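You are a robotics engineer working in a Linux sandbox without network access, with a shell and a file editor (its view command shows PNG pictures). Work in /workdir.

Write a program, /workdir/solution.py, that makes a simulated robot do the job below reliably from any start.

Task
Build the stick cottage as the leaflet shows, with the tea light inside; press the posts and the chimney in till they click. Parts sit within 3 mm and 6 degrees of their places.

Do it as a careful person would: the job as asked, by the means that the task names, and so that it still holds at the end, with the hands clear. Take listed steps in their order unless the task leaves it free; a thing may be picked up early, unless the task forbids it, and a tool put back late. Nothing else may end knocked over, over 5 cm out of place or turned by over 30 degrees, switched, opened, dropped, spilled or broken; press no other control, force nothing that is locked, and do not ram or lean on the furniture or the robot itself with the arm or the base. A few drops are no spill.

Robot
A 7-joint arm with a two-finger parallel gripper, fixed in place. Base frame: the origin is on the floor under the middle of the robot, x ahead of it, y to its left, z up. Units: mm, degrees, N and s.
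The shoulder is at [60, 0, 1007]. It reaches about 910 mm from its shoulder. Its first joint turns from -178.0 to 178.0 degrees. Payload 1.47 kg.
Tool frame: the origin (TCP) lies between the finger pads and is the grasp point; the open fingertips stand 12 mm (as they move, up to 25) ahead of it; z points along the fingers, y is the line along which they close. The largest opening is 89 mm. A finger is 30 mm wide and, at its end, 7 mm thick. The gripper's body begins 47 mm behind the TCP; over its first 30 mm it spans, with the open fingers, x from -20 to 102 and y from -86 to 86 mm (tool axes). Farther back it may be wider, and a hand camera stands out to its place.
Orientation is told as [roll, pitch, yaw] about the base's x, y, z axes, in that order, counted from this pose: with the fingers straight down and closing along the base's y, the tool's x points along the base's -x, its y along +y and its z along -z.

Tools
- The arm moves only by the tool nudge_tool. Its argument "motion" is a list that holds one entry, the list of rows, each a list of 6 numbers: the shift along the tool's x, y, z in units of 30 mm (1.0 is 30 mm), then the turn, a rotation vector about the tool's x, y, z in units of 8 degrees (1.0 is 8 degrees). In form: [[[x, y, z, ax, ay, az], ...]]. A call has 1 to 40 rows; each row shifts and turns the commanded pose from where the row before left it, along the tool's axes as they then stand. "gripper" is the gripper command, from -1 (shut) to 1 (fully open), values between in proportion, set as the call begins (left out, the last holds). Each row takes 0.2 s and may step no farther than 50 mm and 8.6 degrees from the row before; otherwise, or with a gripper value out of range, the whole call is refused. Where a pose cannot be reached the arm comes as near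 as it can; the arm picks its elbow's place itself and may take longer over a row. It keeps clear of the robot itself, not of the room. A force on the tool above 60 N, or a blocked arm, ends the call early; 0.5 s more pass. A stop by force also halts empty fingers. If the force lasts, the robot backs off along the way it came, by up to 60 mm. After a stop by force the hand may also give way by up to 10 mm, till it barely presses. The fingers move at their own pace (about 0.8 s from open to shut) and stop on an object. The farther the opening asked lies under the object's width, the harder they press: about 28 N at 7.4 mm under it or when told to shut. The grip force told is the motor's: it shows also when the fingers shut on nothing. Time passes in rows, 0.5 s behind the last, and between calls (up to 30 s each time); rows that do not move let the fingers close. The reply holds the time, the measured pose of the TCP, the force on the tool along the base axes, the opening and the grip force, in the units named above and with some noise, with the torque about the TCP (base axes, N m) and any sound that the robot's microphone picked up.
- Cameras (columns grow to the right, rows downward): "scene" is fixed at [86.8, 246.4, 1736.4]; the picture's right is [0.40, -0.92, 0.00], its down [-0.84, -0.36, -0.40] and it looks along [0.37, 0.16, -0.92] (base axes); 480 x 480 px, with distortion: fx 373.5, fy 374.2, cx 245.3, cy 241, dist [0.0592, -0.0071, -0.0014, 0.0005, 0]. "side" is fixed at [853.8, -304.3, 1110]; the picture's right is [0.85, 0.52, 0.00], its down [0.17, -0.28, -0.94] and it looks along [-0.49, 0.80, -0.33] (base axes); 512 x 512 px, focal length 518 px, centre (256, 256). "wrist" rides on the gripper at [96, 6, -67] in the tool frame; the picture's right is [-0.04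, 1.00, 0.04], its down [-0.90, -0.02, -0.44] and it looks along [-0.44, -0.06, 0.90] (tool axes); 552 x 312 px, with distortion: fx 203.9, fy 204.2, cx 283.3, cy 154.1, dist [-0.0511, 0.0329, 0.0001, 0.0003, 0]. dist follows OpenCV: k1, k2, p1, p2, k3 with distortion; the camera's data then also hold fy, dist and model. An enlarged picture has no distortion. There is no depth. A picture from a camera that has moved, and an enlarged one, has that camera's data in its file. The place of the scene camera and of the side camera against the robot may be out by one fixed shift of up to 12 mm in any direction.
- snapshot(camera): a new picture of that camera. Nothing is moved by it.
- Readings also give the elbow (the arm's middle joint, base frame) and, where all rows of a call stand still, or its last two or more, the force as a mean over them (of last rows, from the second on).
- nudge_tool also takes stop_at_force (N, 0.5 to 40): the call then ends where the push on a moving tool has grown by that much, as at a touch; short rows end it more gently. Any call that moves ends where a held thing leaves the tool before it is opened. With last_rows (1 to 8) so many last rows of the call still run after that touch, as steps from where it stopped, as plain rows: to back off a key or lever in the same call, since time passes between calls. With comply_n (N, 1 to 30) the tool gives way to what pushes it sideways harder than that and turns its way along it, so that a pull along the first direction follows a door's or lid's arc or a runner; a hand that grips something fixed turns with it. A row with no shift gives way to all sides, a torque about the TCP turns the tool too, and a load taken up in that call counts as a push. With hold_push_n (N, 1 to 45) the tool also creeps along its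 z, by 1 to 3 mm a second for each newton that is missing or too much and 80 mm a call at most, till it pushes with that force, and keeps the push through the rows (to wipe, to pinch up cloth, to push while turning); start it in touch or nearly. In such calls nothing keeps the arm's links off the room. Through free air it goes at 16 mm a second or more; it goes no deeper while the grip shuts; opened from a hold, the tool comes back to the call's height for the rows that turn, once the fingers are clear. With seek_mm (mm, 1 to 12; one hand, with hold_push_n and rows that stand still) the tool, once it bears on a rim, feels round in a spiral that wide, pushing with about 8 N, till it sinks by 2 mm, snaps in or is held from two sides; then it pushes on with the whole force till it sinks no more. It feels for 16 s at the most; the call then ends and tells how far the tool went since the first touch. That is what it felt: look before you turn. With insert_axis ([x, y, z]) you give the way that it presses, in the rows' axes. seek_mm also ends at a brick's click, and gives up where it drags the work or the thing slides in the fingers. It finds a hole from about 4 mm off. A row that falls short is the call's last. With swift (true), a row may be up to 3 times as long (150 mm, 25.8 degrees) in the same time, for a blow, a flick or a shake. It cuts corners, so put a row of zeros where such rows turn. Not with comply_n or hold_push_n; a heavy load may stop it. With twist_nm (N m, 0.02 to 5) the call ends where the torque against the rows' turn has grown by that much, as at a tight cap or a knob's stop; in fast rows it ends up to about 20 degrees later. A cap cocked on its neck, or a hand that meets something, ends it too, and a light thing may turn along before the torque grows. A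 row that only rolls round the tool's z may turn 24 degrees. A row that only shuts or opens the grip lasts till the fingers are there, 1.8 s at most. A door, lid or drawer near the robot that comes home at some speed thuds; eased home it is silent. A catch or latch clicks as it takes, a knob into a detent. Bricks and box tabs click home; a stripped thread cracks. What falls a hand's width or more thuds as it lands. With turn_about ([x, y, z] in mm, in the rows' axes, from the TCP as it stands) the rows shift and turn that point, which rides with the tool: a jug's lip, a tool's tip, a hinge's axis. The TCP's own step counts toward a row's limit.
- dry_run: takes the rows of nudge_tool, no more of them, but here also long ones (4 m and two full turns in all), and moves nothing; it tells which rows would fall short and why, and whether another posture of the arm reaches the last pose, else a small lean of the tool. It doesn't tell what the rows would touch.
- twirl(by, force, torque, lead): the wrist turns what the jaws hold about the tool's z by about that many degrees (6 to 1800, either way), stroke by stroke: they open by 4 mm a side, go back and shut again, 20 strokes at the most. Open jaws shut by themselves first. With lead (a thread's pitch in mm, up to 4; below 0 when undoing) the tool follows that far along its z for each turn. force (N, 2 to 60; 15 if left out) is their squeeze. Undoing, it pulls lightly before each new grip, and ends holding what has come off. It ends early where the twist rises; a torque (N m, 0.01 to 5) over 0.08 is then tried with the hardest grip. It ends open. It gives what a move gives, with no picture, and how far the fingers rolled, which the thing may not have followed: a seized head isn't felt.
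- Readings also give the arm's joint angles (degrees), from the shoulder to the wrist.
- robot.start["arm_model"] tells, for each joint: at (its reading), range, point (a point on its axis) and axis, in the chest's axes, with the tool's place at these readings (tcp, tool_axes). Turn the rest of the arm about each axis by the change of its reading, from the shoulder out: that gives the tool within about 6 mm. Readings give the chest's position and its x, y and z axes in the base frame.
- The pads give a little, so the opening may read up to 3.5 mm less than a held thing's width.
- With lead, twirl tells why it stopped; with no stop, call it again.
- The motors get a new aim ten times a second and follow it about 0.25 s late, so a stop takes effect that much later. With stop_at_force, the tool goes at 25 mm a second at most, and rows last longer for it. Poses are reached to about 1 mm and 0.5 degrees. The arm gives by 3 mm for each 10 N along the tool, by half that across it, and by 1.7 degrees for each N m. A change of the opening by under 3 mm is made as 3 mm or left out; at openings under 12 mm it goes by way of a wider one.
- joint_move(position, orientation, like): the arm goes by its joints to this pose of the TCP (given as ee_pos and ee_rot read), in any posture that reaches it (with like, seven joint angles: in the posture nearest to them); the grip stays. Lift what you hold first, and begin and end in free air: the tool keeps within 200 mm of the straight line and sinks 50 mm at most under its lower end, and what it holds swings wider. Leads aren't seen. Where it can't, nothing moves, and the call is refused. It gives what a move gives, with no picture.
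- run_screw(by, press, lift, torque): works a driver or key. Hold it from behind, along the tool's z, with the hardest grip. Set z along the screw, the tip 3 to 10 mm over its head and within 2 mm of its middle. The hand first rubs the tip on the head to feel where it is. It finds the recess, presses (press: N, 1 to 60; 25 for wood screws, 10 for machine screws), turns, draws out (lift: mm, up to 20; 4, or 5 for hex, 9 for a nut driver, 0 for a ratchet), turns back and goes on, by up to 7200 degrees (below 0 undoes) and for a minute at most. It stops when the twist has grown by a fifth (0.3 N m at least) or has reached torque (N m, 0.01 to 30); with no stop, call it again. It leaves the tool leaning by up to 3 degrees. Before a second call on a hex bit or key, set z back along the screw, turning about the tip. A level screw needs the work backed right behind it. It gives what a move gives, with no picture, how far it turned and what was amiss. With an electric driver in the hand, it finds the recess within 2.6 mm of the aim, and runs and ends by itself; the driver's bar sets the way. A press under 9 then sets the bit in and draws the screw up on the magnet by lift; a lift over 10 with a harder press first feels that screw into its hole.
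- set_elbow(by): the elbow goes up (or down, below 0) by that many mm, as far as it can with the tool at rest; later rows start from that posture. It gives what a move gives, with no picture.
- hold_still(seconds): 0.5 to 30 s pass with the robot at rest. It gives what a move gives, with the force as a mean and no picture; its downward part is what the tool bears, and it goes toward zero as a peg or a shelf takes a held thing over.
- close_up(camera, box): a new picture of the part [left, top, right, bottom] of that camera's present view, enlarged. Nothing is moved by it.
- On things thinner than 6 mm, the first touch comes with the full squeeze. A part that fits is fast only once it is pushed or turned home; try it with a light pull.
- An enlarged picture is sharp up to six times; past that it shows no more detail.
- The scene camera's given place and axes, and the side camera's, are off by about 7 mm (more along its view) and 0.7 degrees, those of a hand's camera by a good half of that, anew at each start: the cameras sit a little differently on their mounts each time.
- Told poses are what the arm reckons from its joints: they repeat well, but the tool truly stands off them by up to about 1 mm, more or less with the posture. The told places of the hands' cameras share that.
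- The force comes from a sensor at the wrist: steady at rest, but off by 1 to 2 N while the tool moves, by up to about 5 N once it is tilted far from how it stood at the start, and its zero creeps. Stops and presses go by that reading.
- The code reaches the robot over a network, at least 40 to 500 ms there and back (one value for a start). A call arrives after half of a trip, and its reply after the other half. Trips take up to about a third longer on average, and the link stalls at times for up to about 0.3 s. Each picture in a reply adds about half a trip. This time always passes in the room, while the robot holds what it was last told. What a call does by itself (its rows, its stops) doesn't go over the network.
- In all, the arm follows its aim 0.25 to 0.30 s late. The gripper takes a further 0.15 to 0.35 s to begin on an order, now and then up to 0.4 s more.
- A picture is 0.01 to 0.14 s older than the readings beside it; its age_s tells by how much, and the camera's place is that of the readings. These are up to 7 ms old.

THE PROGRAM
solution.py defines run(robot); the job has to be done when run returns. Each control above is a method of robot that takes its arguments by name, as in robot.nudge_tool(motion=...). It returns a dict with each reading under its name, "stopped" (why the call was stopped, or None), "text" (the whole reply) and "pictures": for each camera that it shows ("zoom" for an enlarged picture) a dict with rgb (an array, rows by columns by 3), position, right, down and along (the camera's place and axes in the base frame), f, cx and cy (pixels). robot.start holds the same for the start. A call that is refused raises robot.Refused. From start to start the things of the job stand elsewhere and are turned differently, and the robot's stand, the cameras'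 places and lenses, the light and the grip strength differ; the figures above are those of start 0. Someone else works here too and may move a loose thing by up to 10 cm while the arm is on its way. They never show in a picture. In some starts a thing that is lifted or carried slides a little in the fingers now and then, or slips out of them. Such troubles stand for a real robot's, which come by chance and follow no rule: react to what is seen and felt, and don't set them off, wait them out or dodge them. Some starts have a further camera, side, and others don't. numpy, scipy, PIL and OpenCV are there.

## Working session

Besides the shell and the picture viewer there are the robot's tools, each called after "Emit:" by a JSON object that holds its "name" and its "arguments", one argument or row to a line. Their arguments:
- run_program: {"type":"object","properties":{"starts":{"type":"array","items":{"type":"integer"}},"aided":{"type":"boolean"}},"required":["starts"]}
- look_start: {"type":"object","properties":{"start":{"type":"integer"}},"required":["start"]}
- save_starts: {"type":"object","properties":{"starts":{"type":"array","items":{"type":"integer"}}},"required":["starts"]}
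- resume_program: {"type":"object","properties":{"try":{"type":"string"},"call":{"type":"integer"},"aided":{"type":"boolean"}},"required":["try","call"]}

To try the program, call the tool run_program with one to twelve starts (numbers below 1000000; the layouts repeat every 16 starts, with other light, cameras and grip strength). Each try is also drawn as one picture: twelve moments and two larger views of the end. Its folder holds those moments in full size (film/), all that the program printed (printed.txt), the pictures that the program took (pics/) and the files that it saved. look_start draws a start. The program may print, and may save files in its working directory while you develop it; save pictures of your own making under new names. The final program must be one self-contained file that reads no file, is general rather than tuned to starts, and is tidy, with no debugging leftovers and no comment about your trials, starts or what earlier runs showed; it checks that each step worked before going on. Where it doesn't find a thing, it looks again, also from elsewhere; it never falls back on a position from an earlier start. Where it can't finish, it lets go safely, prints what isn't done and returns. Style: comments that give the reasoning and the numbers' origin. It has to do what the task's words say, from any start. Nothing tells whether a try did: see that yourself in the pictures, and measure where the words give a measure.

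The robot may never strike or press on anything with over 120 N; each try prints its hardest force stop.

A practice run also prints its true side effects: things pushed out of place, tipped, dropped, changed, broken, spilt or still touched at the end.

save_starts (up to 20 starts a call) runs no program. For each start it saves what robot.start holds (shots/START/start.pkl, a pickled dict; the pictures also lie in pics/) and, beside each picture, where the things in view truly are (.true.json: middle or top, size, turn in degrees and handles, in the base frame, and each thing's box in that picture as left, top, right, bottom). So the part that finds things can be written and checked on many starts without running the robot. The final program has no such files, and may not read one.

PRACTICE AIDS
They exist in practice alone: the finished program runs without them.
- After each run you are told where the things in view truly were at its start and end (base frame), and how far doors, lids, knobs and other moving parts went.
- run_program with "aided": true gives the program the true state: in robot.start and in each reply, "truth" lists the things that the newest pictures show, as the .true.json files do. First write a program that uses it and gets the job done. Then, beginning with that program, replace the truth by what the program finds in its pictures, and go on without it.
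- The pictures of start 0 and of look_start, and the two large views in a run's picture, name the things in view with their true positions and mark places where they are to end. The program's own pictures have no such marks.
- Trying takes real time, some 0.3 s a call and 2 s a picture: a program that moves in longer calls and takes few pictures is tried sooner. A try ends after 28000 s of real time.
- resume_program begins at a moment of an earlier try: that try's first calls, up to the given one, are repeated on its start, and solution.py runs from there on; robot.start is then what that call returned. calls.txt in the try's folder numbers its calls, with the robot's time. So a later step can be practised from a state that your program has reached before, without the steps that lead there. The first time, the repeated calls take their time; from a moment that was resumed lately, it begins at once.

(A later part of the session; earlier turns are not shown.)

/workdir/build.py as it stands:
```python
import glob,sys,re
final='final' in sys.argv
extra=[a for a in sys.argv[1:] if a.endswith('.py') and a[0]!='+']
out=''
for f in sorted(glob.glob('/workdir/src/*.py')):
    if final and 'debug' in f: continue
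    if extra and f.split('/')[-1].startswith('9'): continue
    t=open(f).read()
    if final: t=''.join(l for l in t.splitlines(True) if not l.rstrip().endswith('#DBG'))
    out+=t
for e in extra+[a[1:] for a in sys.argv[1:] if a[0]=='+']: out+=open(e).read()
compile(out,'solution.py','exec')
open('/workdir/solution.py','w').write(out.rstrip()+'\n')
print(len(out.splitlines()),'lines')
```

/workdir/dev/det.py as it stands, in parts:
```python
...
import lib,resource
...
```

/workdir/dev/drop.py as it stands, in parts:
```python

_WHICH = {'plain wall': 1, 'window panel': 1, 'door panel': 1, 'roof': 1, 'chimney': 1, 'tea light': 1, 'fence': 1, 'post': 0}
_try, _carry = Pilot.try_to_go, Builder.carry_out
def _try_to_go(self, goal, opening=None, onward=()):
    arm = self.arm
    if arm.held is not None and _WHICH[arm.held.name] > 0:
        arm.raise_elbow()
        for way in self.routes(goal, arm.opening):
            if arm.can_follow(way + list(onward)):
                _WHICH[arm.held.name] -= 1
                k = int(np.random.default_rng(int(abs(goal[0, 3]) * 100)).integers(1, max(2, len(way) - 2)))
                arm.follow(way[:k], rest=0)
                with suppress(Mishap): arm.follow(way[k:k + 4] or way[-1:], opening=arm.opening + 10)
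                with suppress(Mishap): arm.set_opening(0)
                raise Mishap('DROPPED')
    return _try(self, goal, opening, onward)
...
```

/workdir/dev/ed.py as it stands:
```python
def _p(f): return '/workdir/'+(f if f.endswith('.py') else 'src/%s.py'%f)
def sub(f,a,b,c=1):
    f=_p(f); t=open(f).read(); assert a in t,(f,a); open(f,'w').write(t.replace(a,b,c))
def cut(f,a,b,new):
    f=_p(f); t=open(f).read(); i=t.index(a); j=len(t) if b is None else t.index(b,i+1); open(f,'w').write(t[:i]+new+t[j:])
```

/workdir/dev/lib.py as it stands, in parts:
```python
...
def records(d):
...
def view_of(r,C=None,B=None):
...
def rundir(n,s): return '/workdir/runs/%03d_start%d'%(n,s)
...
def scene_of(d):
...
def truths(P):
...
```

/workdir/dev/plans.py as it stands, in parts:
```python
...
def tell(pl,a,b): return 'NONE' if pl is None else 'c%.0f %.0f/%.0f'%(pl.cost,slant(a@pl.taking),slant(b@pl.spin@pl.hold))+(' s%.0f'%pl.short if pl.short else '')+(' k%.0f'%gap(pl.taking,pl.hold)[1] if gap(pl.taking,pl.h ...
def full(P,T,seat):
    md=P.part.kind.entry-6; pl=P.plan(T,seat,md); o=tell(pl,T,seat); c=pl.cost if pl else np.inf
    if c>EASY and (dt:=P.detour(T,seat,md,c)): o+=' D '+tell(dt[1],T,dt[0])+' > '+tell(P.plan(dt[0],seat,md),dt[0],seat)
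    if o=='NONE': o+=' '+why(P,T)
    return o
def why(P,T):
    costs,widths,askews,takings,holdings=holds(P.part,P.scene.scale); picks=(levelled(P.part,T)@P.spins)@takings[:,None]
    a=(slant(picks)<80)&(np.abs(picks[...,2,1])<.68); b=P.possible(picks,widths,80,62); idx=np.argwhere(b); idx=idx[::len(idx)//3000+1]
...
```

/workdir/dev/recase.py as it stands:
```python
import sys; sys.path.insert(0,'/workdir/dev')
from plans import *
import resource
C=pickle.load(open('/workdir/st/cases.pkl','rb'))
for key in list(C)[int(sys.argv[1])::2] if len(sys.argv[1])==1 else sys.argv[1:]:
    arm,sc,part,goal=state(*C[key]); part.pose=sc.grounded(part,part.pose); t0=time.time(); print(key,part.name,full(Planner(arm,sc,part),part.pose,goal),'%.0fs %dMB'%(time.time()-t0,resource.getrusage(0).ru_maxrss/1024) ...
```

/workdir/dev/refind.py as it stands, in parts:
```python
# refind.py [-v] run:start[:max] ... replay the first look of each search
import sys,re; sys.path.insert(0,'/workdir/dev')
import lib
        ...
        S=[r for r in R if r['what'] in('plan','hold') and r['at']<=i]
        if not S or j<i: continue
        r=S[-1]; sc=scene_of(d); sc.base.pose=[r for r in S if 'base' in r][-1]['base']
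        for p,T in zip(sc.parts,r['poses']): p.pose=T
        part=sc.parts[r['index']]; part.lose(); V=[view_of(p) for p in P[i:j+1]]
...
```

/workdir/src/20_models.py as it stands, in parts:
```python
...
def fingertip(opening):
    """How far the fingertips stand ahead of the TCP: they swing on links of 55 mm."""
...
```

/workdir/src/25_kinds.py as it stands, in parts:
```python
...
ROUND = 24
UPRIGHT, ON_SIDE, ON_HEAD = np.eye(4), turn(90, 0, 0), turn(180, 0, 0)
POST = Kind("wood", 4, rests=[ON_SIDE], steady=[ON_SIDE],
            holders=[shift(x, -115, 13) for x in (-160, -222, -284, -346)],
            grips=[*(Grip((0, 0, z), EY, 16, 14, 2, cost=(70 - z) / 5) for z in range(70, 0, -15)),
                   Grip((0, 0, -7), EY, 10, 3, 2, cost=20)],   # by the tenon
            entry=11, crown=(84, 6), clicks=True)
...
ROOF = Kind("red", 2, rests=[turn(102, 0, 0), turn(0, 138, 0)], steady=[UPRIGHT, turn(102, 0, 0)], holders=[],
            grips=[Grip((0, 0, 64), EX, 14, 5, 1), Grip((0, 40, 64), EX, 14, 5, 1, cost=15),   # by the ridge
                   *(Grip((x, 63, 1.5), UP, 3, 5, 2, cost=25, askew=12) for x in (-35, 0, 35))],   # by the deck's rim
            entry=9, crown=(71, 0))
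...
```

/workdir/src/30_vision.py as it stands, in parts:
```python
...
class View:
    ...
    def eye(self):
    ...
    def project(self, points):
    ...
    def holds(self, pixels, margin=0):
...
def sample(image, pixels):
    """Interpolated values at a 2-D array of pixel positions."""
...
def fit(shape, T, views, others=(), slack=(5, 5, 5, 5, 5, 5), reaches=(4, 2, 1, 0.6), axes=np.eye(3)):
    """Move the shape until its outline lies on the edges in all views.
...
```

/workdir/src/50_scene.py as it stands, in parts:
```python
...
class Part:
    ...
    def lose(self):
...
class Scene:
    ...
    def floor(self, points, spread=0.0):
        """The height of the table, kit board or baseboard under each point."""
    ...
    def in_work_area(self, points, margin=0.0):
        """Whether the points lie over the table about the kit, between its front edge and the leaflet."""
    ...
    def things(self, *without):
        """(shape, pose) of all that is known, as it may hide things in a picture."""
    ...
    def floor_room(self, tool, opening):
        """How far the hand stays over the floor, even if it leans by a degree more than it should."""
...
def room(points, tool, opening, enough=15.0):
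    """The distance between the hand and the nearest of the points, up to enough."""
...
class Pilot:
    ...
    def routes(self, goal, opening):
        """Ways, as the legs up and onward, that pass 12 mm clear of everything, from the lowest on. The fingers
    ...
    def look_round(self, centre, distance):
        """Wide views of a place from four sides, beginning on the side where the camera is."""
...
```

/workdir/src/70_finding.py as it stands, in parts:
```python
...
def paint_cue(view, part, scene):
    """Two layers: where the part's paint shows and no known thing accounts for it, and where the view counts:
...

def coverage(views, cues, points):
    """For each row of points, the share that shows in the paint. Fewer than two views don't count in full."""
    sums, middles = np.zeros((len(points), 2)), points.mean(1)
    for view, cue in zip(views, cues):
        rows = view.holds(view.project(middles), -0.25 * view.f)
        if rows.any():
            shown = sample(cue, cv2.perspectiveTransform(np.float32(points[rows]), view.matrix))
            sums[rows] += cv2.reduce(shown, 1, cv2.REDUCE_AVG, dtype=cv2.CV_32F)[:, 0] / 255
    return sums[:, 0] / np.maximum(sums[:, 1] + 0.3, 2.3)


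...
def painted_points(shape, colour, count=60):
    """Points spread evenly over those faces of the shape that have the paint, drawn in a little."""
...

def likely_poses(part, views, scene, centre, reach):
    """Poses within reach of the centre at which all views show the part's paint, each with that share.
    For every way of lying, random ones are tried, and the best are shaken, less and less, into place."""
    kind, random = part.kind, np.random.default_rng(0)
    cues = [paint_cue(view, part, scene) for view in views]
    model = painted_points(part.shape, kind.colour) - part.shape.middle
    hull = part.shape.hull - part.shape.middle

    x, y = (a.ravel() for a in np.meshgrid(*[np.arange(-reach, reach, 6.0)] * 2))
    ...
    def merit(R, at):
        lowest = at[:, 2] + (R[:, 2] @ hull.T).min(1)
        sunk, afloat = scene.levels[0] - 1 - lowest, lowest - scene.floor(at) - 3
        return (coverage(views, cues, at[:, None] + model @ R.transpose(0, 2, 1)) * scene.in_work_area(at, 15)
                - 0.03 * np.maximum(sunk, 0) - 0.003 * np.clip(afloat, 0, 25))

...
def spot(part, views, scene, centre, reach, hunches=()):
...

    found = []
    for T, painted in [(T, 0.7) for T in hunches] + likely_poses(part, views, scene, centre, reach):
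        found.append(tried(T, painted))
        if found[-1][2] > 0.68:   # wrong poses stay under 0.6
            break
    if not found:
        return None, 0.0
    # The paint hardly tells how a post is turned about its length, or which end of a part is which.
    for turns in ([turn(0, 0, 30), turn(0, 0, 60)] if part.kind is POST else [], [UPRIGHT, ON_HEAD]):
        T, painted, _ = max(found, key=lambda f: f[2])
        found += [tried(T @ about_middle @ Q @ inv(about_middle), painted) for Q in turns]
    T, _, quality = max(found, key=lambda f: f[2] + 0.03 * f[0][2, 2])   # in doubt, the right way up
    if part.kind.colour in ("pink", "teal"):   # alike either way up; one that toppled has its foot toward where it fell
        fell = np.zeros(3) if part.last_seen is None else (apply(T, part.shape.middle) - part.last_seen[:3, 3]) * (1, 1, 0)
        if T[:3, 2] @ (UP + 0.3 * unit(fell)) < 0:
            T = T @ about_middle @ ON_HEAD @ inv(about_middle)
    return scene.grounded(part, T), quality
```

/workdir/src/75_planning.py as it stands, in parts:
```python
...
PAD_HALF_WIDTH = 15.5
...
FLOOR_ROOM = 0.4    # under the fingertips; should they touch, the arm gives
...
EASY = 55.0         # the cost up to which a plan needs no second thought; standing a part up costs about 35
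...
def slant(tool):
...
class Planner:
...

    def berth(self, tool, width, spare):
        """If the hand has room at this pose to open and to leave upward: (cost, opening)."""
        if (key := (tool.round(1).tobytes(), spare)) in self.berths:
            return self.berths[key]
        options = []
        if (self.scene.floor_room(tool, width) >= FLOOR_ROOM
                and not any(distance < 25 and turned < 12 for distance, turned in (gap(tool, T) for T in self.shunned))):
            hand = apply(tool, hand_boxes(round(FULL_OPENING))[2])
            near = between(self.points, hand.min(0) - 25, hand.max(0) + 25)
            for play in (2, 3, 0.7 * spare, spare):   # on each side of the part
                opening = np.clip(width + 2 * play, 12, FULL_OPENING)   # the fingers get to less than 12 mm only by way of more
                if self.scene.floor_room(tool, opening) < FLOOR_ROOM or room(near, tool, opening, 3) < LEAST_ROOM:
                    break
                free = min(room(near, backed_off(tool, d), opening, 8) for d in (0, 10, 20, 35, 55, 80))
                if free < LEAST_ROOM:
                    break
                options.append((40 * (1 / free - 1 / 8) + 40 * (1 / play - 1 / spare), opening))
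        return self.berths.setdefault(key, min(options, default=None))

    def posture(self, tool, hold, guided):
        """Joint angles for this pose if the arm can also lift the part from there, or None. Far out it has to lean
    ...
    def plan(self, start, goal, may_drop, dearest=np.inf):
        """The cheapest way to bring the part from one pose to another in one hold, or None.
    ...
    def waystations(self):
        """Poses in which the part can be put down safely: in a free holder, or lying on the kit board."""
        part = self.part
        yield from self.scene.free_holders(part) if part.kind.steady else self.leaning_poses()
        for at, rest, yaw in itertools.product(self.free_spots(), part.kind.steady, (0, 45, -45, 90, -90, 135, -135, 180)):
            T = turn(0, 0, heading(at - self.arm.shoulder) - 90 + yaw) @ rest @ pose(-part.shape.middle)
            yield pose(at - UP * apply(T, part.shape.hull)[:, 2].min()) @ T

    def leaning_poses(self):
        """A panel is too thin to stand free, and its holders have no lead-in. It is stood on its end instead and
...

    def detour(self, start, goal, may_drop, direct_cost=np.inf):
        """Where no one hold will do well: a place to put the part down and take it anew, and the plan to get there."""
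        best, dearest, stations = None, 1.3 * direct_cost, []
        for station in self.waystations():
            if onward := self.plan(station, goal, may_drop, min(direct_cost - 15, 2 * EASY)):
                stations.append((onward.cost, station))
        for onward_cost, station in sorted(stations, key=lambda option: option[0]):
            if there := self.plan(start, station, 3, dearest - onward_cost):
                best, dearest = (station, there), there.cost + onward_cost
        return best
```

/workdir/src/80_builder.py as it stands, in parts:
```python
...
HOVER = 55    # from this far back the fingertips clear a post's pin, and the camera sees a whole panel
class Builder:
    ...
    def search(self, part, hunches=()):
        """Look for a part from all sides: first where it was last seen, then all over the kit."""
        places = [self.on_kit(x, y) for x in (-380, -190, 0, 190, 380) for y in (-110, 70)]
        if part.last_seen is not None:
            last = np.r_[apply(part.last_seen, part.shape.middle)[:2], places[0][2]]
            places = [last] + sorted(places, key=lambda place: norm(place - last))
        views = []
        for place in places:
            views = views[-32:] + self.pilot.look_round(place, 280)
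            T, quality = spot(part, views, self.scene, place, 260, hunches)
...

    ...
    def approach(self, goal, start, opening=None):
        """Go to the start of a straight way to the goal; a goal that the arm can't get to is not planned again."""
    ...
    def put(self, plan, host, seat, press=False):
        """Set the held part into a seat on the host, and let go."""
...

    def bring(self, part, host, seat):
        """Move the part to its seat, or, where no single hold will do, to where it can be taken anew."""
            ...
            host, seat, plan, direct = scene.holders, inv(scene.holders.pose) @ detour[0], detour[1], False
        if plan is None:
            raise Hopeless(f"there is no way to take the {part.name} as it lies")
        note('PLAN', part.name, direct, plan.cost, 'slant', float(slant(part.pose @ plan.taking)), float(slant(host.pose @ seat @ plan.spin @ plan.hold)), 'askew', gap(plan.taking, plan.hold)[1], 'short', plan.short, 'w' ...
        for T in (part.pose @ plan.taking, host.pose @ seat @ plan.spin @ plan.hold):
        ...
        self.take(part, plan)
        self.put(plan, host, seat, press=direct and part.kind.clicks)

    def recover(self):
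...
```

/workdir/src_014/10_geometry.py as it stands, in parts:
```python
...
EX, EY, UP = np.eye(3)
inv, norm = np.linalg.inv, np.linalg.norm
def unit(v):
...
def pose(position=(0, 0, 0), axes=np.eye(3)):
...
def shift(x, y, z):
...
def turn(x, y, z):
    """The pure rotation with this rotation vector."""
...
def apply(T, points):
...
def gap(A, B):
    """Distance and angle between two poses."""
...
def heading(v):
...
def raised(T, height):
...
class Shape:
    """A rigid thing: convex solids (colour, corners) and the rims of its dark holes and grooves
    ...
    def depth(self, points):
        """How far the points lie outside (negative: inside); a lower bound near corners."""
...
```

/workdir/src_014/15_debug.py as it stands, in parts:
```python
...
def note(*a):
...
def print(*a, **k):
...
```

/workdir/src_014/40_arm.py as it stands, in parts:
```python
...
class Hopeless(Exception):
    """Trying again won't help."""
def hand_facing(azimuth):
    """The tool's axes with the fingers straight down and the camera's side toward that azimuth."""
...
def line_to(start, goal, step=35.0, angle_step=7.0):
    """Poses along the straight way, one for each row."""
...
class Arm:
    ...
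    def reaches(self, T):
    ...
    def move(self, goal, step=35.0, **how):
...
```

```bash
cd /workdir && export OMP_NUM_THREADS=1 OPENBLAS_NUM_THREADS=1 && python3 - <<'E'
import sys; sys.path.insert(0,'/workdir/dev')
from ed import *
cut('70_finding','    # The paint hardly tells','        T, painted, _ = max(found','''    # A poor fit may be off by a stick's width. And the paint hardly tells how a post is turned about its length,
    # or which end of a part is which.
    jumps = [pose(way * part.shape.radius / 6) for way in (EX, -EX, EY, -EY, UP, -UP)] if found[-1][2] <= 0.68 else []
    for turns in (jumps, jumps, [turn(0, 0, 30), turn(0, 0, 60)] if part.kind is POST else [], [UPRIGHT, ON_HEAD]):
''')
sub('70_finding','for turns in (jumps','for changes in (jumps')
sub('70_finding','for Q in turns]','for Q in changes]')
sub('80_builder','self.pilot.look_round(place, 280)','self.pilot.look_round(place, max(280, 180 + 2 * part.shape.radius))')
sub('dev/refind.py',"        if not S or j<i: continue\n","        if not S or j<i: continue\n        if '-m' in sys.argv: j+=32\n")
E
python3 dev/refind.py 16:102:160 16:99:257:174 & python3 dev/refind.py -m 16:98:265 16:104:226; wait;  python3 dev/refind.py -v 16:102:160 | awk '/cand/{$NF=sprintf("%.2f",$NF); $(NF-1)=sprintf("%.2f",$(NF-1))} {print}' | sed 's/cand [a-z ]*//' | paste -sd'|' | cut -c1-4000; python3 dev/refind.py -s 16:102:160
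```

```text
16:102:160 pl@160 0.82>0.78 BAD(5 t90/90)
16:99:257:174 do@174 0.27>0.70 ro@257 0.76>0.77
16:98:265 ro@297 0.29>0.15 BAD(34 t32/8)
16:104:226 ro@258 0.24>0.25 BAD(34 t36/8)
[-137. 167. 29.] 2 0.91 0.16|[-126. 168. 29.] 6 0.89 0.10|[-137. 167. 29.] 2 0.91 0.16|[-135. 171. -6.] 90 0.86 0.25|[-141. 173. -6.] 78 0.86 0.18|[-135. 174. -6.] 89 0.85 0.25|[-132. 169. 19.] 51 0.93 0.21|[-134. 170. 18.] 128 0.93 0.19|[-129. 169. 27.] 23 0.91 0.16|[-131. 169. 28.] 20 0.91 0.18|[-136. 167. 24.] 29 0.91 0.14|[-138. 169. 29.] 27 0.90 0.10|[-133. 169. 18.] 48 0.93 0.18|[-132. 169. 17.] 125 0.92 0.17|[-130. 168. 24.] 29 0.91 0.13|[-133. 179. 5.] 89 0.86 0.14|[-133. 158. 4.] 89 0.86 0.18|[-133. 168. 16.] 90 0.86 0.74|[-133. 169. -6.] 90 0.86 0.26|[-122. 168. 5.] 93 0.86 0.17|[-144. 168. 5.] 90 0.86 0.21|[-133. 174. 27.] 90 0.86 0.72|[-133. 154. 18.] 90 0.86 0.74|[-133. 160. 32.] 90 0.86 0.76|[-133. 168. 13.] 90 0.86 0.73|[-122. 164. 23.] 90 0.86 0.36|[-143. 164. 23.] 78 0.86 0.29|[-133. 164. 23.] 90 0.86 0.74|[-137. 164. 23.] 90 0.86 0.73|16:102:160 pl@160 0.82>0.78 BAD(5 t90/90)
145 160 plain wall [-133.66  114.73  -27.85] [-131.88  163.32   22.57] 90
16:102:160 pl@160 0.82>0.78 BAD(5 t90/90)
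```

View /workdir/v/show.png

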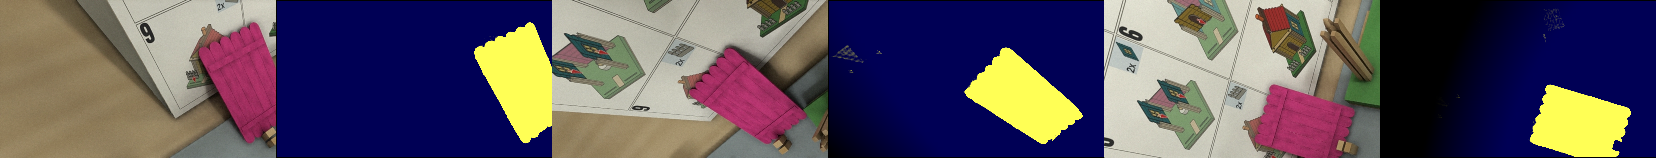

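```bash
cd /workdir && export OMP_NUM_THREADS=1 OPENBLAS_NUM_THREADS=1 && cat > /tmp/a.py <<'E'
import sys; sys.path.insert(0,'/workdir/dev')
from lib import *
for s,i in ((98,250),(104,211)):
    d=rundir(16,s); R=records(d); P=[r for r in R if r['what']=='pic']; r=[r for r in R if r['what']=='plan' and r['at']<=i][-1]; sc=scene_of(d)
    for p,T in zip(sc.parts,r['poses']): p.pose=T
    part=sc.parts[0]; part.lose(); V=[view_of(p) for p in P[i:i+48]]; t=[t for t in truths(P[i:i+16]) if t['name']=='stick roof'][0]
    T=pose(t['centre'])@turn(0,0,t['yaw'])@pose(-part.shape.middle); T,sh=fit(part.shape,T,[v for v in V if v.holds(v.project(np.array(t['centre'])),-20)],sc.things(part),(4,4,4,8,8,15),(9,9,6,6,4,2,1)); pts=apply(T,painted_points(part.shape,'red'))[None]
    C=[paint_cue(v,part,sc) for v in V]; print(s,sh,apply(inv(sc.kit),apply(T,part.shape.middle)),coverage(V,C,pts),coverage(V[:16],C[:16],pts))
    print([ (k,*(sample(c,cv2.perspectiveTransform(np.float32(pts),v.matrix))[0].mean(0)/2.55).astype(int).tolist()) for k,(v,c) in enumerate(zip(V,C)) if v.holds(v.project(pts[0].mean(0)),-.25*v.f)])
E
python3 /tmp/a.py
```

```text
98 0.7568023339186079 [ 21.44  54.68 128.99] [0.57] [0.55]
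[(0, 6, 6), (1, 16, 49), (2, 10, 10), (3, 31, 47), (5, 34, 69), (7, 15, 28), (8, 34, 47), (14, 42, 60), (17, 17, 38), (19, 40, 59), (20, 10, 11), (21, 34, 59), (22, 0, 0), (23, 13, 39), (24, 38, 53), (30, 37, 61), (32, 18, 43), (37, 11, 13), (41, 0, 0), (43, 2, 5), (47, 24, 37)]
104 0.647628604566209 [ 23.65  45.94 132.72] [0.64] [0.62]
[(0, 11, 11), (1, 32, 76), (2, 2, 2), (3, 15, 16), (4, 3, 3), (5, 39, 64), (6, 0, 0), (7, 16, 37), (8, 47, 53), (14, 43, 51), (16, 5, 5), (17, 14, 28), (18, 13, 13), (19, 34, 60), (20, 8, 10), (21, 38, 53), (22, 1, 1), (23, 19, 48), (24, 49, 55), (30, 30, 47), (31, 23, 27), (32, 21, 23), (33, 11, 47), (37, 8, 11), (40, 9, 9)]
```

```bash
cd /workdir && export OMP_NUM_THREADS=1 OPENBLAS_NUM_THREADS=1 && cp -r src src_017 && python3 - <<'E'
import sys; sys.path.insert(0,'/workdir/dev')
from ed import *
cut('70_finding','def coverage(','def likely_poses','''def coverage(views, cues, points, normals=None):
    """For each row of points, the share that shows in the paint; with normals, of those that face the camera.
    Fewer than two views don't count in full."""
    sums, middles = np.zeros((len(points), 2)), points.mean(1)
    levels = None if normals is None else np.sum(points * normals, axis=2)
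    for view, cue in zip(views, cues):
        rows = view.holds(view.project(middles), -0.25 * view.f)
        if rows.any():
            pixels = cv2.perspectiveTransform(np.float32(points[rows]), view.matrix)
            if normals is not None:
                pixels[normals[rows] @ view.eye < levels[rows] + 50] = -1   # nor at a grazing angle
            sums[rows] += cv2.reduce(sample(cue, pixels), 1, cv2.REDUCE_AVG, dtype=cv2.CV_32F)[:, 0] / 255
    return sums[:, 0] / np.maximum(sums[:, 1] + 0.3, 2.3)


@lru_cache(maxsize=None)
def painted_points(shape, colour, count=60):
    """Points spread evenly over those faces of the shape that have the paint, drawn in a little."""
    points = Shape([(colour, c) for c, paint in zip(shape.solids, shape.colours) if paint == colour]).skin
    points = points[shape.depth(points) > -0.1]
    chosen, distance = [], norm(points - points.mean(0), axis=1)
    for _ in range(count):
        chosen.append(points[distance.argmax()])
        distance = np.minimum(distance, norm(points - chosen[-1], axis=1))
    return chosen + (points.mean(0) - chosen) * min(0.1, 4 / shape.radius)


''')
sub('70_finding','''        return (coverage(views, cues, at[:, None] + model @ R.transpose(0, 2, 1)) * scene''','''        # Of the roof, the gables and the ridge hide the far slope; other parts have their paint all round.
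        normals = unit(np.sign(model) * EX + 1.4 * UP) @ R.transpose(0, 2, 1) if kind is ROOF else None
        return (coverage(views, cues, at[:, None] + model @ R.transpose(0, 2, 1), normals) * scene''')
E
python3 dev/refind.py 16:99:257 16:98:265 16:104:226 & python3 dev/refind.py -m 16:98:265 16:104:226; wait; grep -l "searched roof" runs/*/log.txt
```

```text
16:99:257 ro@257 0.76>0.85
16:98:265 ro@265 0.29>0.71
16:98:265 ro@297 0.29>0.80
16:104:226 ro@226 0.24>0.74
16:104:226 ro@258 0.24>0.78
runs/014_start0/log.txt
runs/014_start1/log.txt
runs/014_start13/log.txt
runs/016_start101/log.txt
runs/016_start102/log.txt
runs/016_start104/log.txt
runs/016_start109/log.txt
runs/016_start98/log.txt
runs/016_start99/log.txt
```

```bash
cd /workdir && export OMP_NUM_THREADS=1 OPENBLAS_NUM_THREADS=1 && cat dev/mc.py; (python3 dev/det.py 17:200 17:201 17:202 17:203 17:204 17:205 15:100 15:101 15:102 14:0 14:2 14:3 > /tmp/d1.txt &  python3 dev/det.py 17:206 17:207 17:209 17:210 17:211 15:104 15:105 15:107 15:108 14:4 14:6 14:13 > /tmp/d2.txt; wait); cat /tmp/d1.txt /tmp/d2.txt | sed 's/ 0\./ /g'
```

```text
# planner on random lying poses: mc.py run:start name count
import sys; sys.path.insert(0,'/workdir/dev')
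from plans import *
rng=np.random.default_rng(1); name=sys.argv[2]; out=[]
for a in sys.argv[1].split(','):
  arm,sc=load(a)
  for nm,seat in seats(sc):
    p=min([p for p in sc.parts if p.name==nm and not p.seated],key=lambda p:gap(p.pose,seat)[0])
    if nm==name and sum(q.name==nm and not q.seated for q in sc.parts)==1: break
    p.pose=seat; p.seated=True
  home=p.middle
  for i in range(int(sys.argv[3])):
    for _ in range(3000):
        u=rng.random(); at=home*(1-u)+seat[:3,3]*u+rng.normal(size=3)*50
        k=rng.integers(len(p.kind.rests)); T=turn(0,0,rng.uniform(0,360))@p.kind.rests[k]@pose(-p.shape.middle); T=pose(at)@T
        c=apply(T,p.shape.skin); fl=sc.floor(c)
        if np.ptp(fl)>0 or not sc.in_work_area(c).all(): continue
        T=raised(T,fl[0]-c[:,2].min())
        if p.shape.depth(apply(inv(T),sc.obstacles(p))).min()>0: break
    p.pose=T; t0=time.time(); P=Planner(arm,sc,p); md=p.kind.entry-6
    o=full(P,T,seat)
    print(a,apply(inv(sc.kit),p.middle)[:2].round(),'rest',k,o,'%.0fs'%(time.time()-t0),flush=True)
17:200 33s 214MB ro 86|pl 73|wi 75|wi 76|do 84|ch 88|fe 70|fe 74|te 80|po 75|po 77|po 77|po 80
17:201 35s 252MB ro 79|pl 74|wi 75|wi 68|do 79|ch 80|fe 73|fe 68|te 81|po 75|po 83|po 85|po 84
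17:202 32s 264MB ro 84|pl 76|wi 76|wi 72|do 82|ch 88|fe 68|fe 71|te 78|po 74|po 76|po 79|po 79
17:203 31s 277MB ro 89|pl 74|wi 77|wi 75|do 82|ch 89|fe 79|fe 74|te 76|po 78|po 78|po 79|po 77
17:204 34s 277MB ro 84|pl 71|wi 68|wi 68|do 77|ch 87|fe 69|fe 77|te 82|po 71|po 75|po 83|po 78
17:205 31s 288MB ro 87|pl 76|wi 77|wi 75|do 86|ch 88|fe 78|fe 72|te 75|po 79|po 78|po 85|po 82
15:100 31s 290MB ro 85|pl 75|wi 73|wi 71|do 81|ch 88|fe 72|fe 76|te 79|po 77|po 79|po 71|po 86
15:101 31s 290MB ro 87|pl 78|wi 76|wi 74|do 74|ch 86|fe 82|fe 83|te 83|po 77|po 79|po 77|po 83
15:102 33s 292MB ro 87|pl 78|wi 76|wi 70|do 72|ch 85|fe 72|fe 74|te 78|po 77|po 84|po 83|po 81
14:0 32s 292MB ro 87|pl 78|wi 76|wi 82|do 81|ch 86|fe 71|fe 78|te 73|po 80|po 77|po 90|po 81
14:2 34s 296MB ro 78|pl 74|wi 75|wi 70|do 75|ch 84|fe 69|fe 69|te 69|po 78|po 75|po 79|po 82
14:3 31s 296MB ro 83|pl 77|wi 76|wi 75|do 73|ch 89|fe 77|fe 81|te 80|po 80|po 79|po 79|po 87
17:206 33s 213MB ro 84|pl 75|wi 78|wi 74|do 80|ch 86|fe 70|fe 72|te 82|po 77|po 79|po 78|po 79
17:207 33s 249MB ro 82|pl 78|wi 76|wi 69|do 81|ch 73|fe 77|fe 72|te 84|po 73|po 74|po 85|po 85
17:209 33s 280MB ro 73|pl 73|wi 70|wi 70|do 84|ch 81|fe 75|fe 74|te 80|po 75|po 78|po 77|po 78
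17:210 33s 281MB ro 79|pl 74|wi 70|wi 72|do 71|ch 83|fe 69|fe 67|te 72|po 78|po 76|po 75|po 84
17:211 31s 295MB ro 81|pl 78|wi 77|wi 75|do 81|ch 87|fe 80|fe 82|te 82|po 78|po 79|po 79|po 86
15:104 34s 295MB ro 87|pl 73|wi 70|wi 69|do 77|ch 85|fe 70|fe 65|te 75|po 76|po 77|po 78|po 79
15:105 33s 295MB ro 82|pl 77|wi 78|wi 77|do 84|ch 80|fe 73|fe 68|te 80|po 79|po 80|po 81|po 77
15:107 31s 295MB ro 89|pl 77|wi 78|wi 75|do 83|ch 91|fe 86|fe 79|te 78|po 78|po 78|po 77|po 77
15:108 37s 298MB ro 85|pl 70|wi 71|wi 70|do 72|ch 87|fe 73|fe 67|te 80|po 73|po 76|po 87|po 79
14:4 32s 298MB ro 86|pl 72|wi 73|wi 71|do 80|ch 88|fe 72|fe 76|te 78|po 77|po 77|po 72|po 85
14:6 32s 298MB ro 88|pl 78|wi 77|wi 76|do 74|ch 83|fe 73|fe 74|te 82|po 81|po 86|po 85|po 83
14:13 48s 298MB ro 82|pl 72|wi 67|wi 66|do 70|ch 82|fe 71|fe 68|te 74|po 70|po 72|po 78|po 74
```

```bash
cd /workdir && export OMP_NUM_THREADS=1 OPENBLAS_NUM_THREADS=1 && sed -i 's/rng.normal(size=3)\*50/rng.normal(size=3)*70/' dev/mc.py && S=17:201,17:207,17:211,17:204 && ( (timeout 550 python3 dev/mc.py $S post 12 > /tmp/m_post.txt; timeout 250 python3 dev/mc.py $S chimney 8 > /tmp/m_chim.txt ) & (timeout 300 python3 dev/mc.py $S fence 10 > /tmp/m_fence.txt;  timeout 250 python3 dev/mc.py $S 'tea light' 8 > /tmp/m_light.txt); wait ); for f in post chim fence light; do echo $f $(wc -l < /tmp/m_$f.txt) detours $(grep -c ' D ' /tmp/m_$f.txt); grep "ang " /tmp/m_$f.txt | cut -c1-170; done
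```

```text
post 48 detours 17
17:201 [-193.  -46.] rest 0 NONE ang 5610 reach 1222 berth 4 self 0 post 0 [] 5s
17:207 [-155.   39.] rest 0 NONE ang 5610 reach 1070 berth 0 self 0 post 0 [] 1s
chim 32 detours 21
17:201 [43. 60.] rest 1 NONE ang 20064 reach 4602 berth 0 self 0 post 0 [] 13s
17:204 [ 2. 76.] rest 1 NONE ang 20064 reach 5624 berth 0 self 0 post 0 [] 12s
17:204 [38. 33.] rest 0 NONE ang 14880 reach 2172 berth 0 self 0 post 0 [] 8s
17:204 [26. 22.] rest 0 NONE ang 14880 reach 2186 berth 0 self 0 post 0 [] 8s
17:204 [69. 53.] rest 0 NONE ang 14880 reach 2392 berth 0 self 0 post 0 [] 7s
fence 40 detours 36
17:201 [226. -24.] rest 0 NONE ang 20328 reach 146 berth 138 self 138 post 24 [(56, 0), (56, 15), (56, 30), (56, 45)] 4s
17:201 [190. -82.] rest 0 NONE ang 20328 reach 150 berth 23 self 23 post 12 [(56, 0), (56, 60)] 4s
17:207 [321. -53.] rest 0 NONE ang 20328 reach 140 berth 0 self 0 post 0 [] 3s
17:204 [165. -47.] rest 0 NONE ang 20328 reach 152 berth 147 self 147 post 24 [(56, 0), (56, 15)] 4s
light 12 detours 7
17:201 [62. 59.] rest 0 NONE ang 14520 reach 4674 berth 318 self 318 post 41 [(32, 0), (32, 15), (32, 30)] 19s
17:201 [115.  36.] rest 1 NONE ang 30360 reach 7020 berth 469 self 469 post 59 [(32, 0), (32, 15), (32, 30), (32, 45)] 19s
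17:201 [151. -42.] rest 1 NONE ang 30360 reach 12644 berth 630 self 630 post 50 [(32, 0), (32, 15), (32, 30), (32, 45)] 21s
17:201 [-12.  -2.] rest 1 NONE ang 30360 reach 12096 berth 411 self 411 post 59 [(32, 0), (32, 15), (32, 30)] 18s
17:207 [24. 94.] rest 1 NONE ang 30360 reach 10422 berth 184 self 184 post 35 [(32, 0), (32, 15), (32, 30)] 23s
```

```bash
cd /workdir && export OMP_NUM_THREADS=1 OPENBLAS_NUM_THREADS=1 && python3 - <<'E'
import sys; sys.path.insert(0,'/workdir/dev')
from ed import *
sub('75_planning','''            T = turn(0, 0, heading(at - self.arm.shoulder) - 90 + yaw) @ rest @ pose(-part.shape.middle)
            yield pose(at - UP * apply(T, part.shape.hull)[:, 2].min()) @ T
''','''            T = turn(0, 0, heading(at - self.arm.shoulder) - 90 + yaw) @ rest @ pose(-part.shape.middle)
            if not (yaw and rest is UPRIGHT and part.kind.folds == ROUND):
                yield pose(at - UP * apply(T, part.shape.hull)[:, 2].min()) @ T
''')
cut('75_planning','    def detour(',None,'''    def detour(self, start, goal, may_drop, direct_cost=np.inf, stops=2):
        """Where no one hold will do well: a place to put the part down and take it anew, and the plan to get there."""
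        best, dearest, stations = None, 1.3 * direct_cost, []
        for station in self.waystations():
            if onward := self.plan(station, goal, may_drop, min(direct_cost - 15, 2 * EASY)):
                stations.append((onward.cost, station))
        stations.sort(key=lambda option: option[0])
        for onward_cost, station in stations:
            if there := self.plan(start, station, 3, dearest - onward_cost):
                best, dearest = (station, there), there.cost + onward_cost
        for _, station in stations[:2] if dearest == np.inf and stops > 1 else ():
            best = best or self.detour(start, station, 3, stops=stops - 1)
        return best

    def drags(self):
        """Level shifts that take the part farther into the open without running it into anything, the best first."""
        scene, part = self.scene, self.part
        skin = apply(part.pose, part.shape.skin[::3])
        near, tall = cKDTree(self.points), cKDTree(self.points[self.points[:, 2] > scene.levels[1] + 22, :2])

        def snags(points):
            return np.sum((near.query(points, distance_upper_bound=3)[0] < 3) | (points[:, 2] < scene.floor(points) - 2))

        options, at_first = [], snags(skin)
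        for way, length in itertools.product([turn(0, 0, a)[:3, 0] for a in range(0, 360, 15)], (25, 50, 80)):
            end = skin + way * length
            if scene.in_work_area(end.mean(0)[None], -35)[0]:
                snagged = sum(max(0, snags(skin + way * d) - at_first) for d in range(5, length + 1, 5))
                airy = np.minimum(tall.query(end[:, :2])[0], 80).mean()
                options.append((3 * np.sqrt(snagged) - airy + 0.2 * abs(norm(end.mean(0) - self.arm.shoulder) - 600), way * length))
        return [by for _, by in sorted(options, key=lambda option: option[0])]

    def drag(self):
        """For a part that the open hand can't get at: a pose in which the shut fingertips rest on it, and the shift
        by which they can draw it along. None if there is no such pose."""
        part, skin = self.part, apply(self.part.pose, self.part.shape.skin)
        skin = skin[part.shape.depth(apply(inv(part.pose), skin + 2 * UP)) > 0.8]   # its upper side
        spots = skin[np.argsort(norm(skin - part.middle, axis=1))[::len(skin) // 25 + 1]]
        touches = []
        for lean, at, side in itertools.product((0, 25, -25, 45), spots, range(0, 360, 30)):
            T = pose(at, hand_facing(side)) @ turn(0, lean, 0) @ shift(np.sign(lean) * PAD_HALF_WIDTH, 0, -fingertip(0))
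            if (len(touches) < 60 and not self.is_shunned(T) and self.scene.floor_room(T, 0) > FLOOR_ROOM
                    and all(room(self.points, raised(T, height), 0, 3) > 2 for height in range(0, 100, 6))
                    and self.posture(T, np.eye(4), 20) is not None):
                touches.append(T)
        for by, T in itertools.product(self.drags()[:20], touches):
            if all(room(self.points, P, 0, 3) > 2 and self.scene.floor_room(P, 0) > FLOOR_ROOM and self.arm.reaches(P)
                   for P in line_to(T, pose(by) @ T, 6) + line_to(pose(by) @ T, pose(by + 60 * UP) @ T, 6)):
                return T, by
        return None


''')
sub('75_planning','''        if (self.scene.floor_room(tool, width) >= FLOOR_ROOM
                and not any(distance < 25 and turned < 12 for distance, turned in (gap(tool, T) for T in self.shunned))):
''','''        if self.scene.floor_room(tool, width) >= FLOOR_ROOM and not self.is_shunned(tool):
''')
sub('75_planning','''    def berth(self''','''    def is_shunned(self, tool):
        return any(distance < 25 and turned < 12 for distance, turned in (gap(tool, T) for T in self.shunned))

    def berth(self''')
sub('80_builder','''        if plan is None:
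            raise Hopeless(f"there is no way to take the {part.name} as it lies")
''','''        if plan is None:
            return self.drag(part, planner)
''')
sub('80_builder','''        self.put(plan, host, seat, press=direct and part.kind.clicks)
''','''        return self.put(plan, host, seat, press=direct and part.kind.clicks)
''')
sub('80_builder','''    def bring(self''','''    def drag(self, part, planner):
        """Draw a part that lies too hemmed in to be taken into the open, under the fingertips."""
        arm = self.arm
        if (found := planner.drag()) is None:
            raise Hopeless(f"there is no way to get at the {part.name} as it lies")
        T, by = found
        note('DRAG', part.name, by, float(slant(T)))  #DBG
        self.shunned.append(T)
        self.approach(T, raised(T, 30), 0)
        part.lose()
        if arm.move(raised(T, -15), step=3, touch=4):
            arm.move(pose(by - 1.5 * UP) @ arm.tool, step=4, touch=12, loaded=True)
        arm.move(raised(arm.tool, HOVER), step=12)

    def bring(self''')
sub('dev/plans.py',"""    if o=='NONE': o+=' '+why(P,T)
""","""    if o=='NONE':
        o+=' '+why(P,T)
        if depth<2 and (dr:=P.drag()): P.part.pose=pose(dr[1])@T; o+=' DRAG %s sl%.0f -> '%(dr[1][:2].round(),slant(dr[0]))+full(P,P.part.pose,seat,depth+1)
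""")
sub('dev/plans.py',"def full(P,T,seat):","def full(P,T,seat,depth=0):")
sub('dev/mc.py',"        if np.ptp(fl)>0","        if name in('chimney','fence') and np.abs(apply(inv(sc.base.pose),at)[:2]-(0,27)).max()<57: continue\n        if np.ptp(fl)>0")
E
python3 build.py; S=17:201,17:207,17:211,17:204 && ( (timeout 200 python3 dev/mc.py 17:201,17:207 post 12 > /tmp/m_post.txt; timeout 370 python3 dev/mc.py $S fence 10 > /tmp/m_fence.txt ) & ( timeout 400 python3 dev/mc.py $S 'tea light' 8 > /tmp/m_light.txt; timeout 170 python3 dev/recase.py 16:109:6 16:98:12); wait ); for f in post fence light; do echo $f $(wc -l < /tmp/m_$f.txt) detours $(grep -c ' D ' /tmp/m_$f.txt); grep -E "ang |> NONE" /tmp/m_$f.txt | cut -c1-250; done
```

```text
2045 lines
16:109:6 plain wall NONE ang 33858 reach 7 berth 0 self 0 post 0 [] DRAG [-50.   0.] sl25 -> NONE ang 33858 reach 16 berth 0 self 0 post 0 [] DRAG [-57.  57.] sl25 -> NONE ang 33858 reach 18 berth 0 self 0 post 0 [] 50s 206MB
16:98:12 window panel c93 51/15 k18 18s 209MB
post 24 detours 9
17:201 [-157.  -80.] rest 0 NONE ang 5610 reach 1222 berth 4 self 0 post 0 [] DRAG [ -0. -50.] sl0 -> c98 15/75 D c49 30/60 > c0 0/0 9s
17:207 [-142.   37.] rest 0 NONE ang 5610 reach 1070 berth 0 self 0 post 0 [] DRAG [24.  6.] sl0 -> NONE ang 5610 reach 972 berth 71 self 71 post 36 [(14, 0), (14, 15), (14, 30)] DRAG [-18. -18.] sl0 -> NONE ang 5610 reach 1008 berth 0 self 0 post 0 
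fence 40 detours 40
17:201 [226. -24.] rest 0 NONE D c44 0/0 END > NONE 5s
17:201 [190. -82.] rest 0 NONE D c65 0/0 END > NONE 5s
17:207 [242. -42.] rest 0 NONE ang 20328 reach 140 berth 0 self 0 post 0 [] DRAG [-40.  69.] sl0 -> NONE D c44 0/0 END > c103 60/30 END 7s
17:204 [165. -47.] rest 0 NONE D c43 0/0 END > NONE 5s
light 21 detours 21
17:201 [62. 59.] rest 0 NONE D c5 15/0 > NONE 23s
17:201 [115.  36.] rest 1 NONE D c13 33/15 > NONE 21s
17:201 [151. -42.] rest 1 NONE D c12 16/30 > NONE 22s
17:201 [-12.  -2.] rest 1 NONE D c9 16/30 > NONE 22s
17:207 [24. 94.] rest 1 NONE D c48 30/60 > NONE 34s
17:211 [-54.  27.] rest 1 NONE D c12 20/30 > NONE 17s
17:211 [123. -27.] rest 1 NONE D c15 16/30 > NONE 18s
17:211 [176.  19.] rest 1 NONE D c10 31/15 > NONE 18s
17:211 [123. -81.] rest 1 NONE D c9 16/30 > NONE 18s
```

```bash
cd /workdir && export OMP_NUM_THREADS=1 OPENBLAS_NUM_THREADS=1 && python3 - <<'E'
import sys; sys.path.insert(0,'/workdir/dev')
from ed import *
sub('75_planning','(25, 50, 80)):','(45, 80, 120)):')
sub('75_planning','0.2 * abs(norm(end','0.1 * abs(norm(end')
sub('dev/drop.py','''        for way in self.routes(goal, arm.opening):
''','''        for up, way in self.routes(goal, arm.opening):
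            way = up + way
''')
sub('dev/drop.py',"'post': 0}","'post': 2}\n_DRAG = {'post': 1, 'fence': 1, 'window panel': 1, 'chimney': 1}")
open('/workdir/dev/drop.py','a').write('''_bring = Builder.bring
def _bring2(self, part, host, seat):
    if _DRAG.get(part.name) and abs(part.pose[2, 2]) < 0.7:
        _DRAG[part.name] = 0
        return self.drag(part, Planner(self.arm, self.scene, part, self.shunned))
    return _bring(self, part, host, seat)
Builder.bring = _bring2
''')
E
python3 build.py +dev/drop.py; python3 dev/mc.py 17:201,17:207 post 12 | grep ang | cut -c1-250
```

```text
2078 lines
17:201 [-161.  -77.] rest 0 NONE ang 5610 reach 1222 berth 4 self 0 post 0 [] DRAG [ -0. -45.] sl0 -> c96 15/75 D c53 30/60 > c0 0/0 9s
17:207 [-152.   50.] rest 0 NONE ang 5610 reach 1070 berth 0 self 0 post 0 [] DRAG [-12.  43.] sl0 -> NONE ang 5610 reach 1006 berth 0 self 0 post 0 [] DRAG [ 23. -39.] sl0 -> NONE ang 5610 reach 1040 berth 0 self 0 post 0 [] 6s
```

Emit:
{"name": "run_program", "arguments": {
  "starts": [207,208,209,211],
  "aided": true
}}

```text
start 207: the program ran to its end; ended at 1574 s after 1091 calls; force stops 0; side effects: none; picture: runs/018_start207/film.png
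truly, at the start (base frame, mm): plain wall panel middle [553.0, 513.0, 780.0], turned -52.0 degrees; window panel middle [466.0, 624.0, 780.0], turned -52.0 degrees; window panel middle [482.0, 437.0, 780.0], turned 106.0 degrees; door panel middle [369.0, 570.0, 780.0], turned 47.0 degrees; battery tea light middle [574.0, 114.0, 760.0], turned -84.0 degrees; stick roof middle [724.0, 126.0, 776.0], turned 31.0 degrees; picket fence middle [706.0, -14.0, 765.0], turned 112.0 degrees; picket fence middle [789.0, 18.0, 765.0], turned 131.0 degrees; grooved post middle [415.0, 328.0, 792.0], turned 121.0 degrees; grooved post middle [374.0, 400.0, 793.0], turned -52.0 degrees; grooved post middle [338.0, 445.0, 793.0], turned -52.0 degrees; grooved post middle [286.0, 513.0, 792.0], turned 56.0 degrees; chimney middle [855.0, -101.0, 743.0], turned -172.0 degrees
truly, at the end (base frame, mm): plain wall panel middle [666.0, 365.0, 795.0], turned 128.0 degrees; window panel middle [588.0, 375.0, 795.0], turned -142.0 degrees; window panel middle [657.0, 286.0, 795.0], turned 38.0 degrees; door panel middle [578.0, 296.0, 795.0], turned -52.0 degrees; battery tea light middle [623.0, 331.0, 769.0], turned 23.0 degrees; stick roof middle [622.0, 331.0, 870.0], turned 128.0 degrees; picket fence middle [504.0, 300.0, 769.0], turned 128.0 degrees; picket fence middle [564.0, 224.0, 769.0], turned -52.0 degrees; grooved post middle [632.0, 409.0, 796.0], turned 38.0 degrees; grooved post middle [701.0, 320.0, 796.0], turned -53.0 degrees; grooved post middle [544.0, 340.0, 796.0], turned -52.0 degrees; grooved post middle [612.0, 252.0, 796.0], turned 39.0 degrees; chimney middle [622.0, 331.0, 911.0], turned -61.0 degrees; cottage kit board middle [587.0, 302.0, 748.0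], turned -52.0 degrees; garden baseboard middle [602.0, 314.0, 750.0], turned -52.0 degrees
The cottage is built.

start 208: the program ran to its end; ended at 2582 s after 1471 calls; force stops 0; side effects: sc light on the floor; picture: runs/018_start208/film.png
truly, at the start (base frame, mm): plain wall panel middle [320.0, 676.0, 776.0], turned -37.0 degrees; window panel middle [196.0, 775.0, 776.0], turned 169.0 degrees; window panel middle [257.0, 593.0, 776.0], turned -37.0 degrees; door panel middle [140.0, 664.0, 776.0], turned -88.0 degrees; battery tea light middle [206.0, 427.0, 753.0], turned -58.0 degrees; stick roof middle [586.0, 391.0, 772.0], turned 56.0 degrees; picket fence middle [631.0, 197.0, 760.0], turned 143.0 degrees; picket fence middle [695.0, 296.0, 760.0], turned 137.0 degrees; grooved post middle [220.0, 482.0, 790.0], turned -129.0 degrees; grooved post middle [174.0, 518.0, 790.0], turned 143.0 degrees; grooved post middle [152.0, 546.0, 788.0], turned 151.0 degrees; grooved post middle [56.0, 605.0, 788.0], turned 143.0 degrees; chimney middle [662.0, 132.0, 746.0], turned 30.0 degrees; garden baseboard middle [419.0, 492.0, 746.0], turned -37.0 degrees; cottage kit board middle [408.0, 477.0, 743.0], turned -37.0 degrees
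truly, at the end (base frame, mm): plain wall panel middle [472.0, 559.0, 791.0], turned -37.0 degrees; window panel middle [391.0, 548.0, 794.0], turned -128.0 degrees; window panel middle [422.0, 493.0, 756.0], turned -54.0 degrees; door panel middle [402.0, 468.0, 795.0], turned 143.0 degrees; battery tea light middle [-510.0, 43.0, 17.0], turned -120.0 degrees; stick roof middle [437.0, 514.0, 867.0], turned 143.0 degrees; picket fence middle [328.0, 453.0, 764.0], turned 142.0 degrees; picket fence middle [407.0, 392.0, 764.0], turned -38.0 degrees; grooved post middle [426.0, 593.0, 793.0], turned -38.0 degrees; grooved post middle [517.0, 524.0, 793.0], turned 142.0 degrees; grooved post middle [357.0, 503.0, 793.0], turned 142.0 degrees; grooved post middle [447.0, 433.0, 793.0], turned 143.0 degrees; chimney middle [437.0, 514.0, 909.0], turned -68.0 degrees; cottage kit board middle [408.0, 477.0, 743.0], turned -37.0 degrees; garden baseboard middle [421.0, 492.0, 746.0], turned -37.0 degrees
The cottage is built.

start 209: the program ran to its end; ended at 1775 s after 1188 calls; force stops 0; side effects: sc chimney on the floor; picture: runs/018_start209/film.png
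truly, at the start (base frame, mm): plain wall panel middle [380.0, 551.0, 778.0], turned -47.0 degrees; window panel middle [283.0, 655.0, 778.0], turned -47.0 degrees; window panel middle [304.0, 480.0, 778.0], turned -47.0 degrees; door panel middle [212.0, 558.0, 778.0], turned 24.0 degrees; battery tea light middle [328.0, 262.0, 758.0], turned 105.0 degrees; stick roof middle [724.0, 199.0, 774.0], turned -141.0 degrees; picket fence middle [609.0, 52.0, 762.0], turned 121.0 degrees; picket fence middle [661.0, 71.0, 762.0], turned 131.0 degrees; grooved post middle [250.0, 377.0, 791.0], turned -47.0 degrees; grooved post middle [210.0, 420.0, 791.0], turned 131.0 degrees; grooved post middle [170.0, 463.0, 791.0], turned 38.0 degrees; grooved post middle [129.0, 506.0, 791.0], turned -47.0 degrees; chimney middle [574.0, -1.0, 748.0], turned -167.0 degrees; garden baseboard middle [447.0, 354.0, 748.0], turned -47.0 degrees; cottage kit board middle [433.0, 341.0, 745.0], turned -47.0 degrees
truly, at the end (base frame, mm): plain wall panel middle [508.0, 410.0, 793.0], turned -47.0 degrees; window panel middle [428.0, 413.0, 793.0], turned -137.0 degrees; window panel middle [506.0, 331.0, 793.0], turned -137.0 degrees; door panel middle [425.0, 332.0, 793.0], turned -47.0 degrees; battery tea light middle [467.0, 373.0, 766.0], turned 144.0 degrees; stick roof middle [466.0, 372.0, 869.0], turned -47.0 degrees; picket fence middle [350.0, 330.0, 766.0], turned 133.0 degrees; picket fence middle [418.0, 257.0, 766.0], turned 133.0 degrees; grooved post middle [469.0, 452.0, 794.0], turned -138.0 degrees; grooved post middle [547.0, 369.0, 794.0], turned 133.0 degrees; grooved post middle [386.0, 374.0, 794.0], turned 43.0 degrees; grooved post middle [464.0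, 291.0, 794.0], turned -138.0 degrees; chimney middle [702.0, 96.0, 10.0], turned -75.0 degrees; cottage kit board middle [433.0, 341.0, 745.0], turned -47.0 degrees; garden baseboard middle [447.0, 353.0, 748.0], turned -47.0 degrees
The cottage is built.

start 211: the program ran to its end; ended at 1876 s after 1084 calls; force stops 0; side effects: sc fence1 was dropped, not set down; picture: runs/018_start211/film.png
truly, at the start (base frame, mm): plain wall panel middle [677.0, 13.0, 772.0], turned -103.0 degrees; window panel middle [708.0, 153.0, 772.0], turned -103.0 degrees; window panel middle [575.0, 36.0, 772.0], turned -103.0 degrees; door panel middle [591.0, 184.0, 772.0], turned 69.0 degrees; battery tea light middle [335.0, -408.0, 752.0], turned 8.0 degrees; stick roof middle [591.0, -469.0, 768.0], turned -98.0 degrees; picket fence middle [386.0, -477.0, 757.0], turned 80.0 degrees; picket fence middle [453.0, -486.0, 757.0], turned 76.0 degrees; grooved post middle [458.0, 0.0, 784.0], turned 62.0 degrees; grooved post middle [473.0, 81.0, 786.0], turned -103.0 degrees; grooved post middle [486.0, 139.0, 786.0], turned -103.0 degrees; grooved post middle [499.0, 196.0, 786.0], turned -12.0 degrees; chimney middle [331.0, -486.0, 742.0], turned 179.0 degrees; garden baseboard middle [551.0, -154.0, 742.0], turned -103.0 degrees; cottage kit board middle [533.0, -149.0, 740.0], turned -103.0 degrees
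truly, at the end (base frame, mm): plain wall panel middle [634.0, -173.0, 787.0], turned -103.0 degrees; window panel middle [591.0, -104.0, 787.0], turned 167.0 degrees; window panel middle [565.0, -216.0, 787.0], turned 167.0 degrees; door panel middle [523.0, -147.0, 787.0], turned 77.0 degrees; battery tea light middle [578.0, -159.0, 760.0], turned 138.0 degrees; stick roof middle [578.0, -161.0, 864.0], turned -103.0 degrees; picket fence middle [455.0, -183.0, 760.0], turned 78.0 degrees; picket fence middle [477.0, -87.0, 760.0], turned 77.0 degrees; grooved post middle [646.0, -117.0, 789.0], turned 77.0 degrees; grooved post middle [621.0, -229.0, 789.0], turned -103.0 degrees; grooved post middle [535.0, -92.0, 789.0], turned -103.0 degrees; grooved post middle [509.0, -203.0, 789.0], turned -103.0 degrees; chimney middle [578.0, -161.0, 905.0], turned -130.0 degrees; cottage kit board middle [533.0, -150.0, 740.0], turned -103.0 degrees; garden baseboard middle [552.0, -154.0, 742.0], turned -103.0 degrees
The cottage is built.
```

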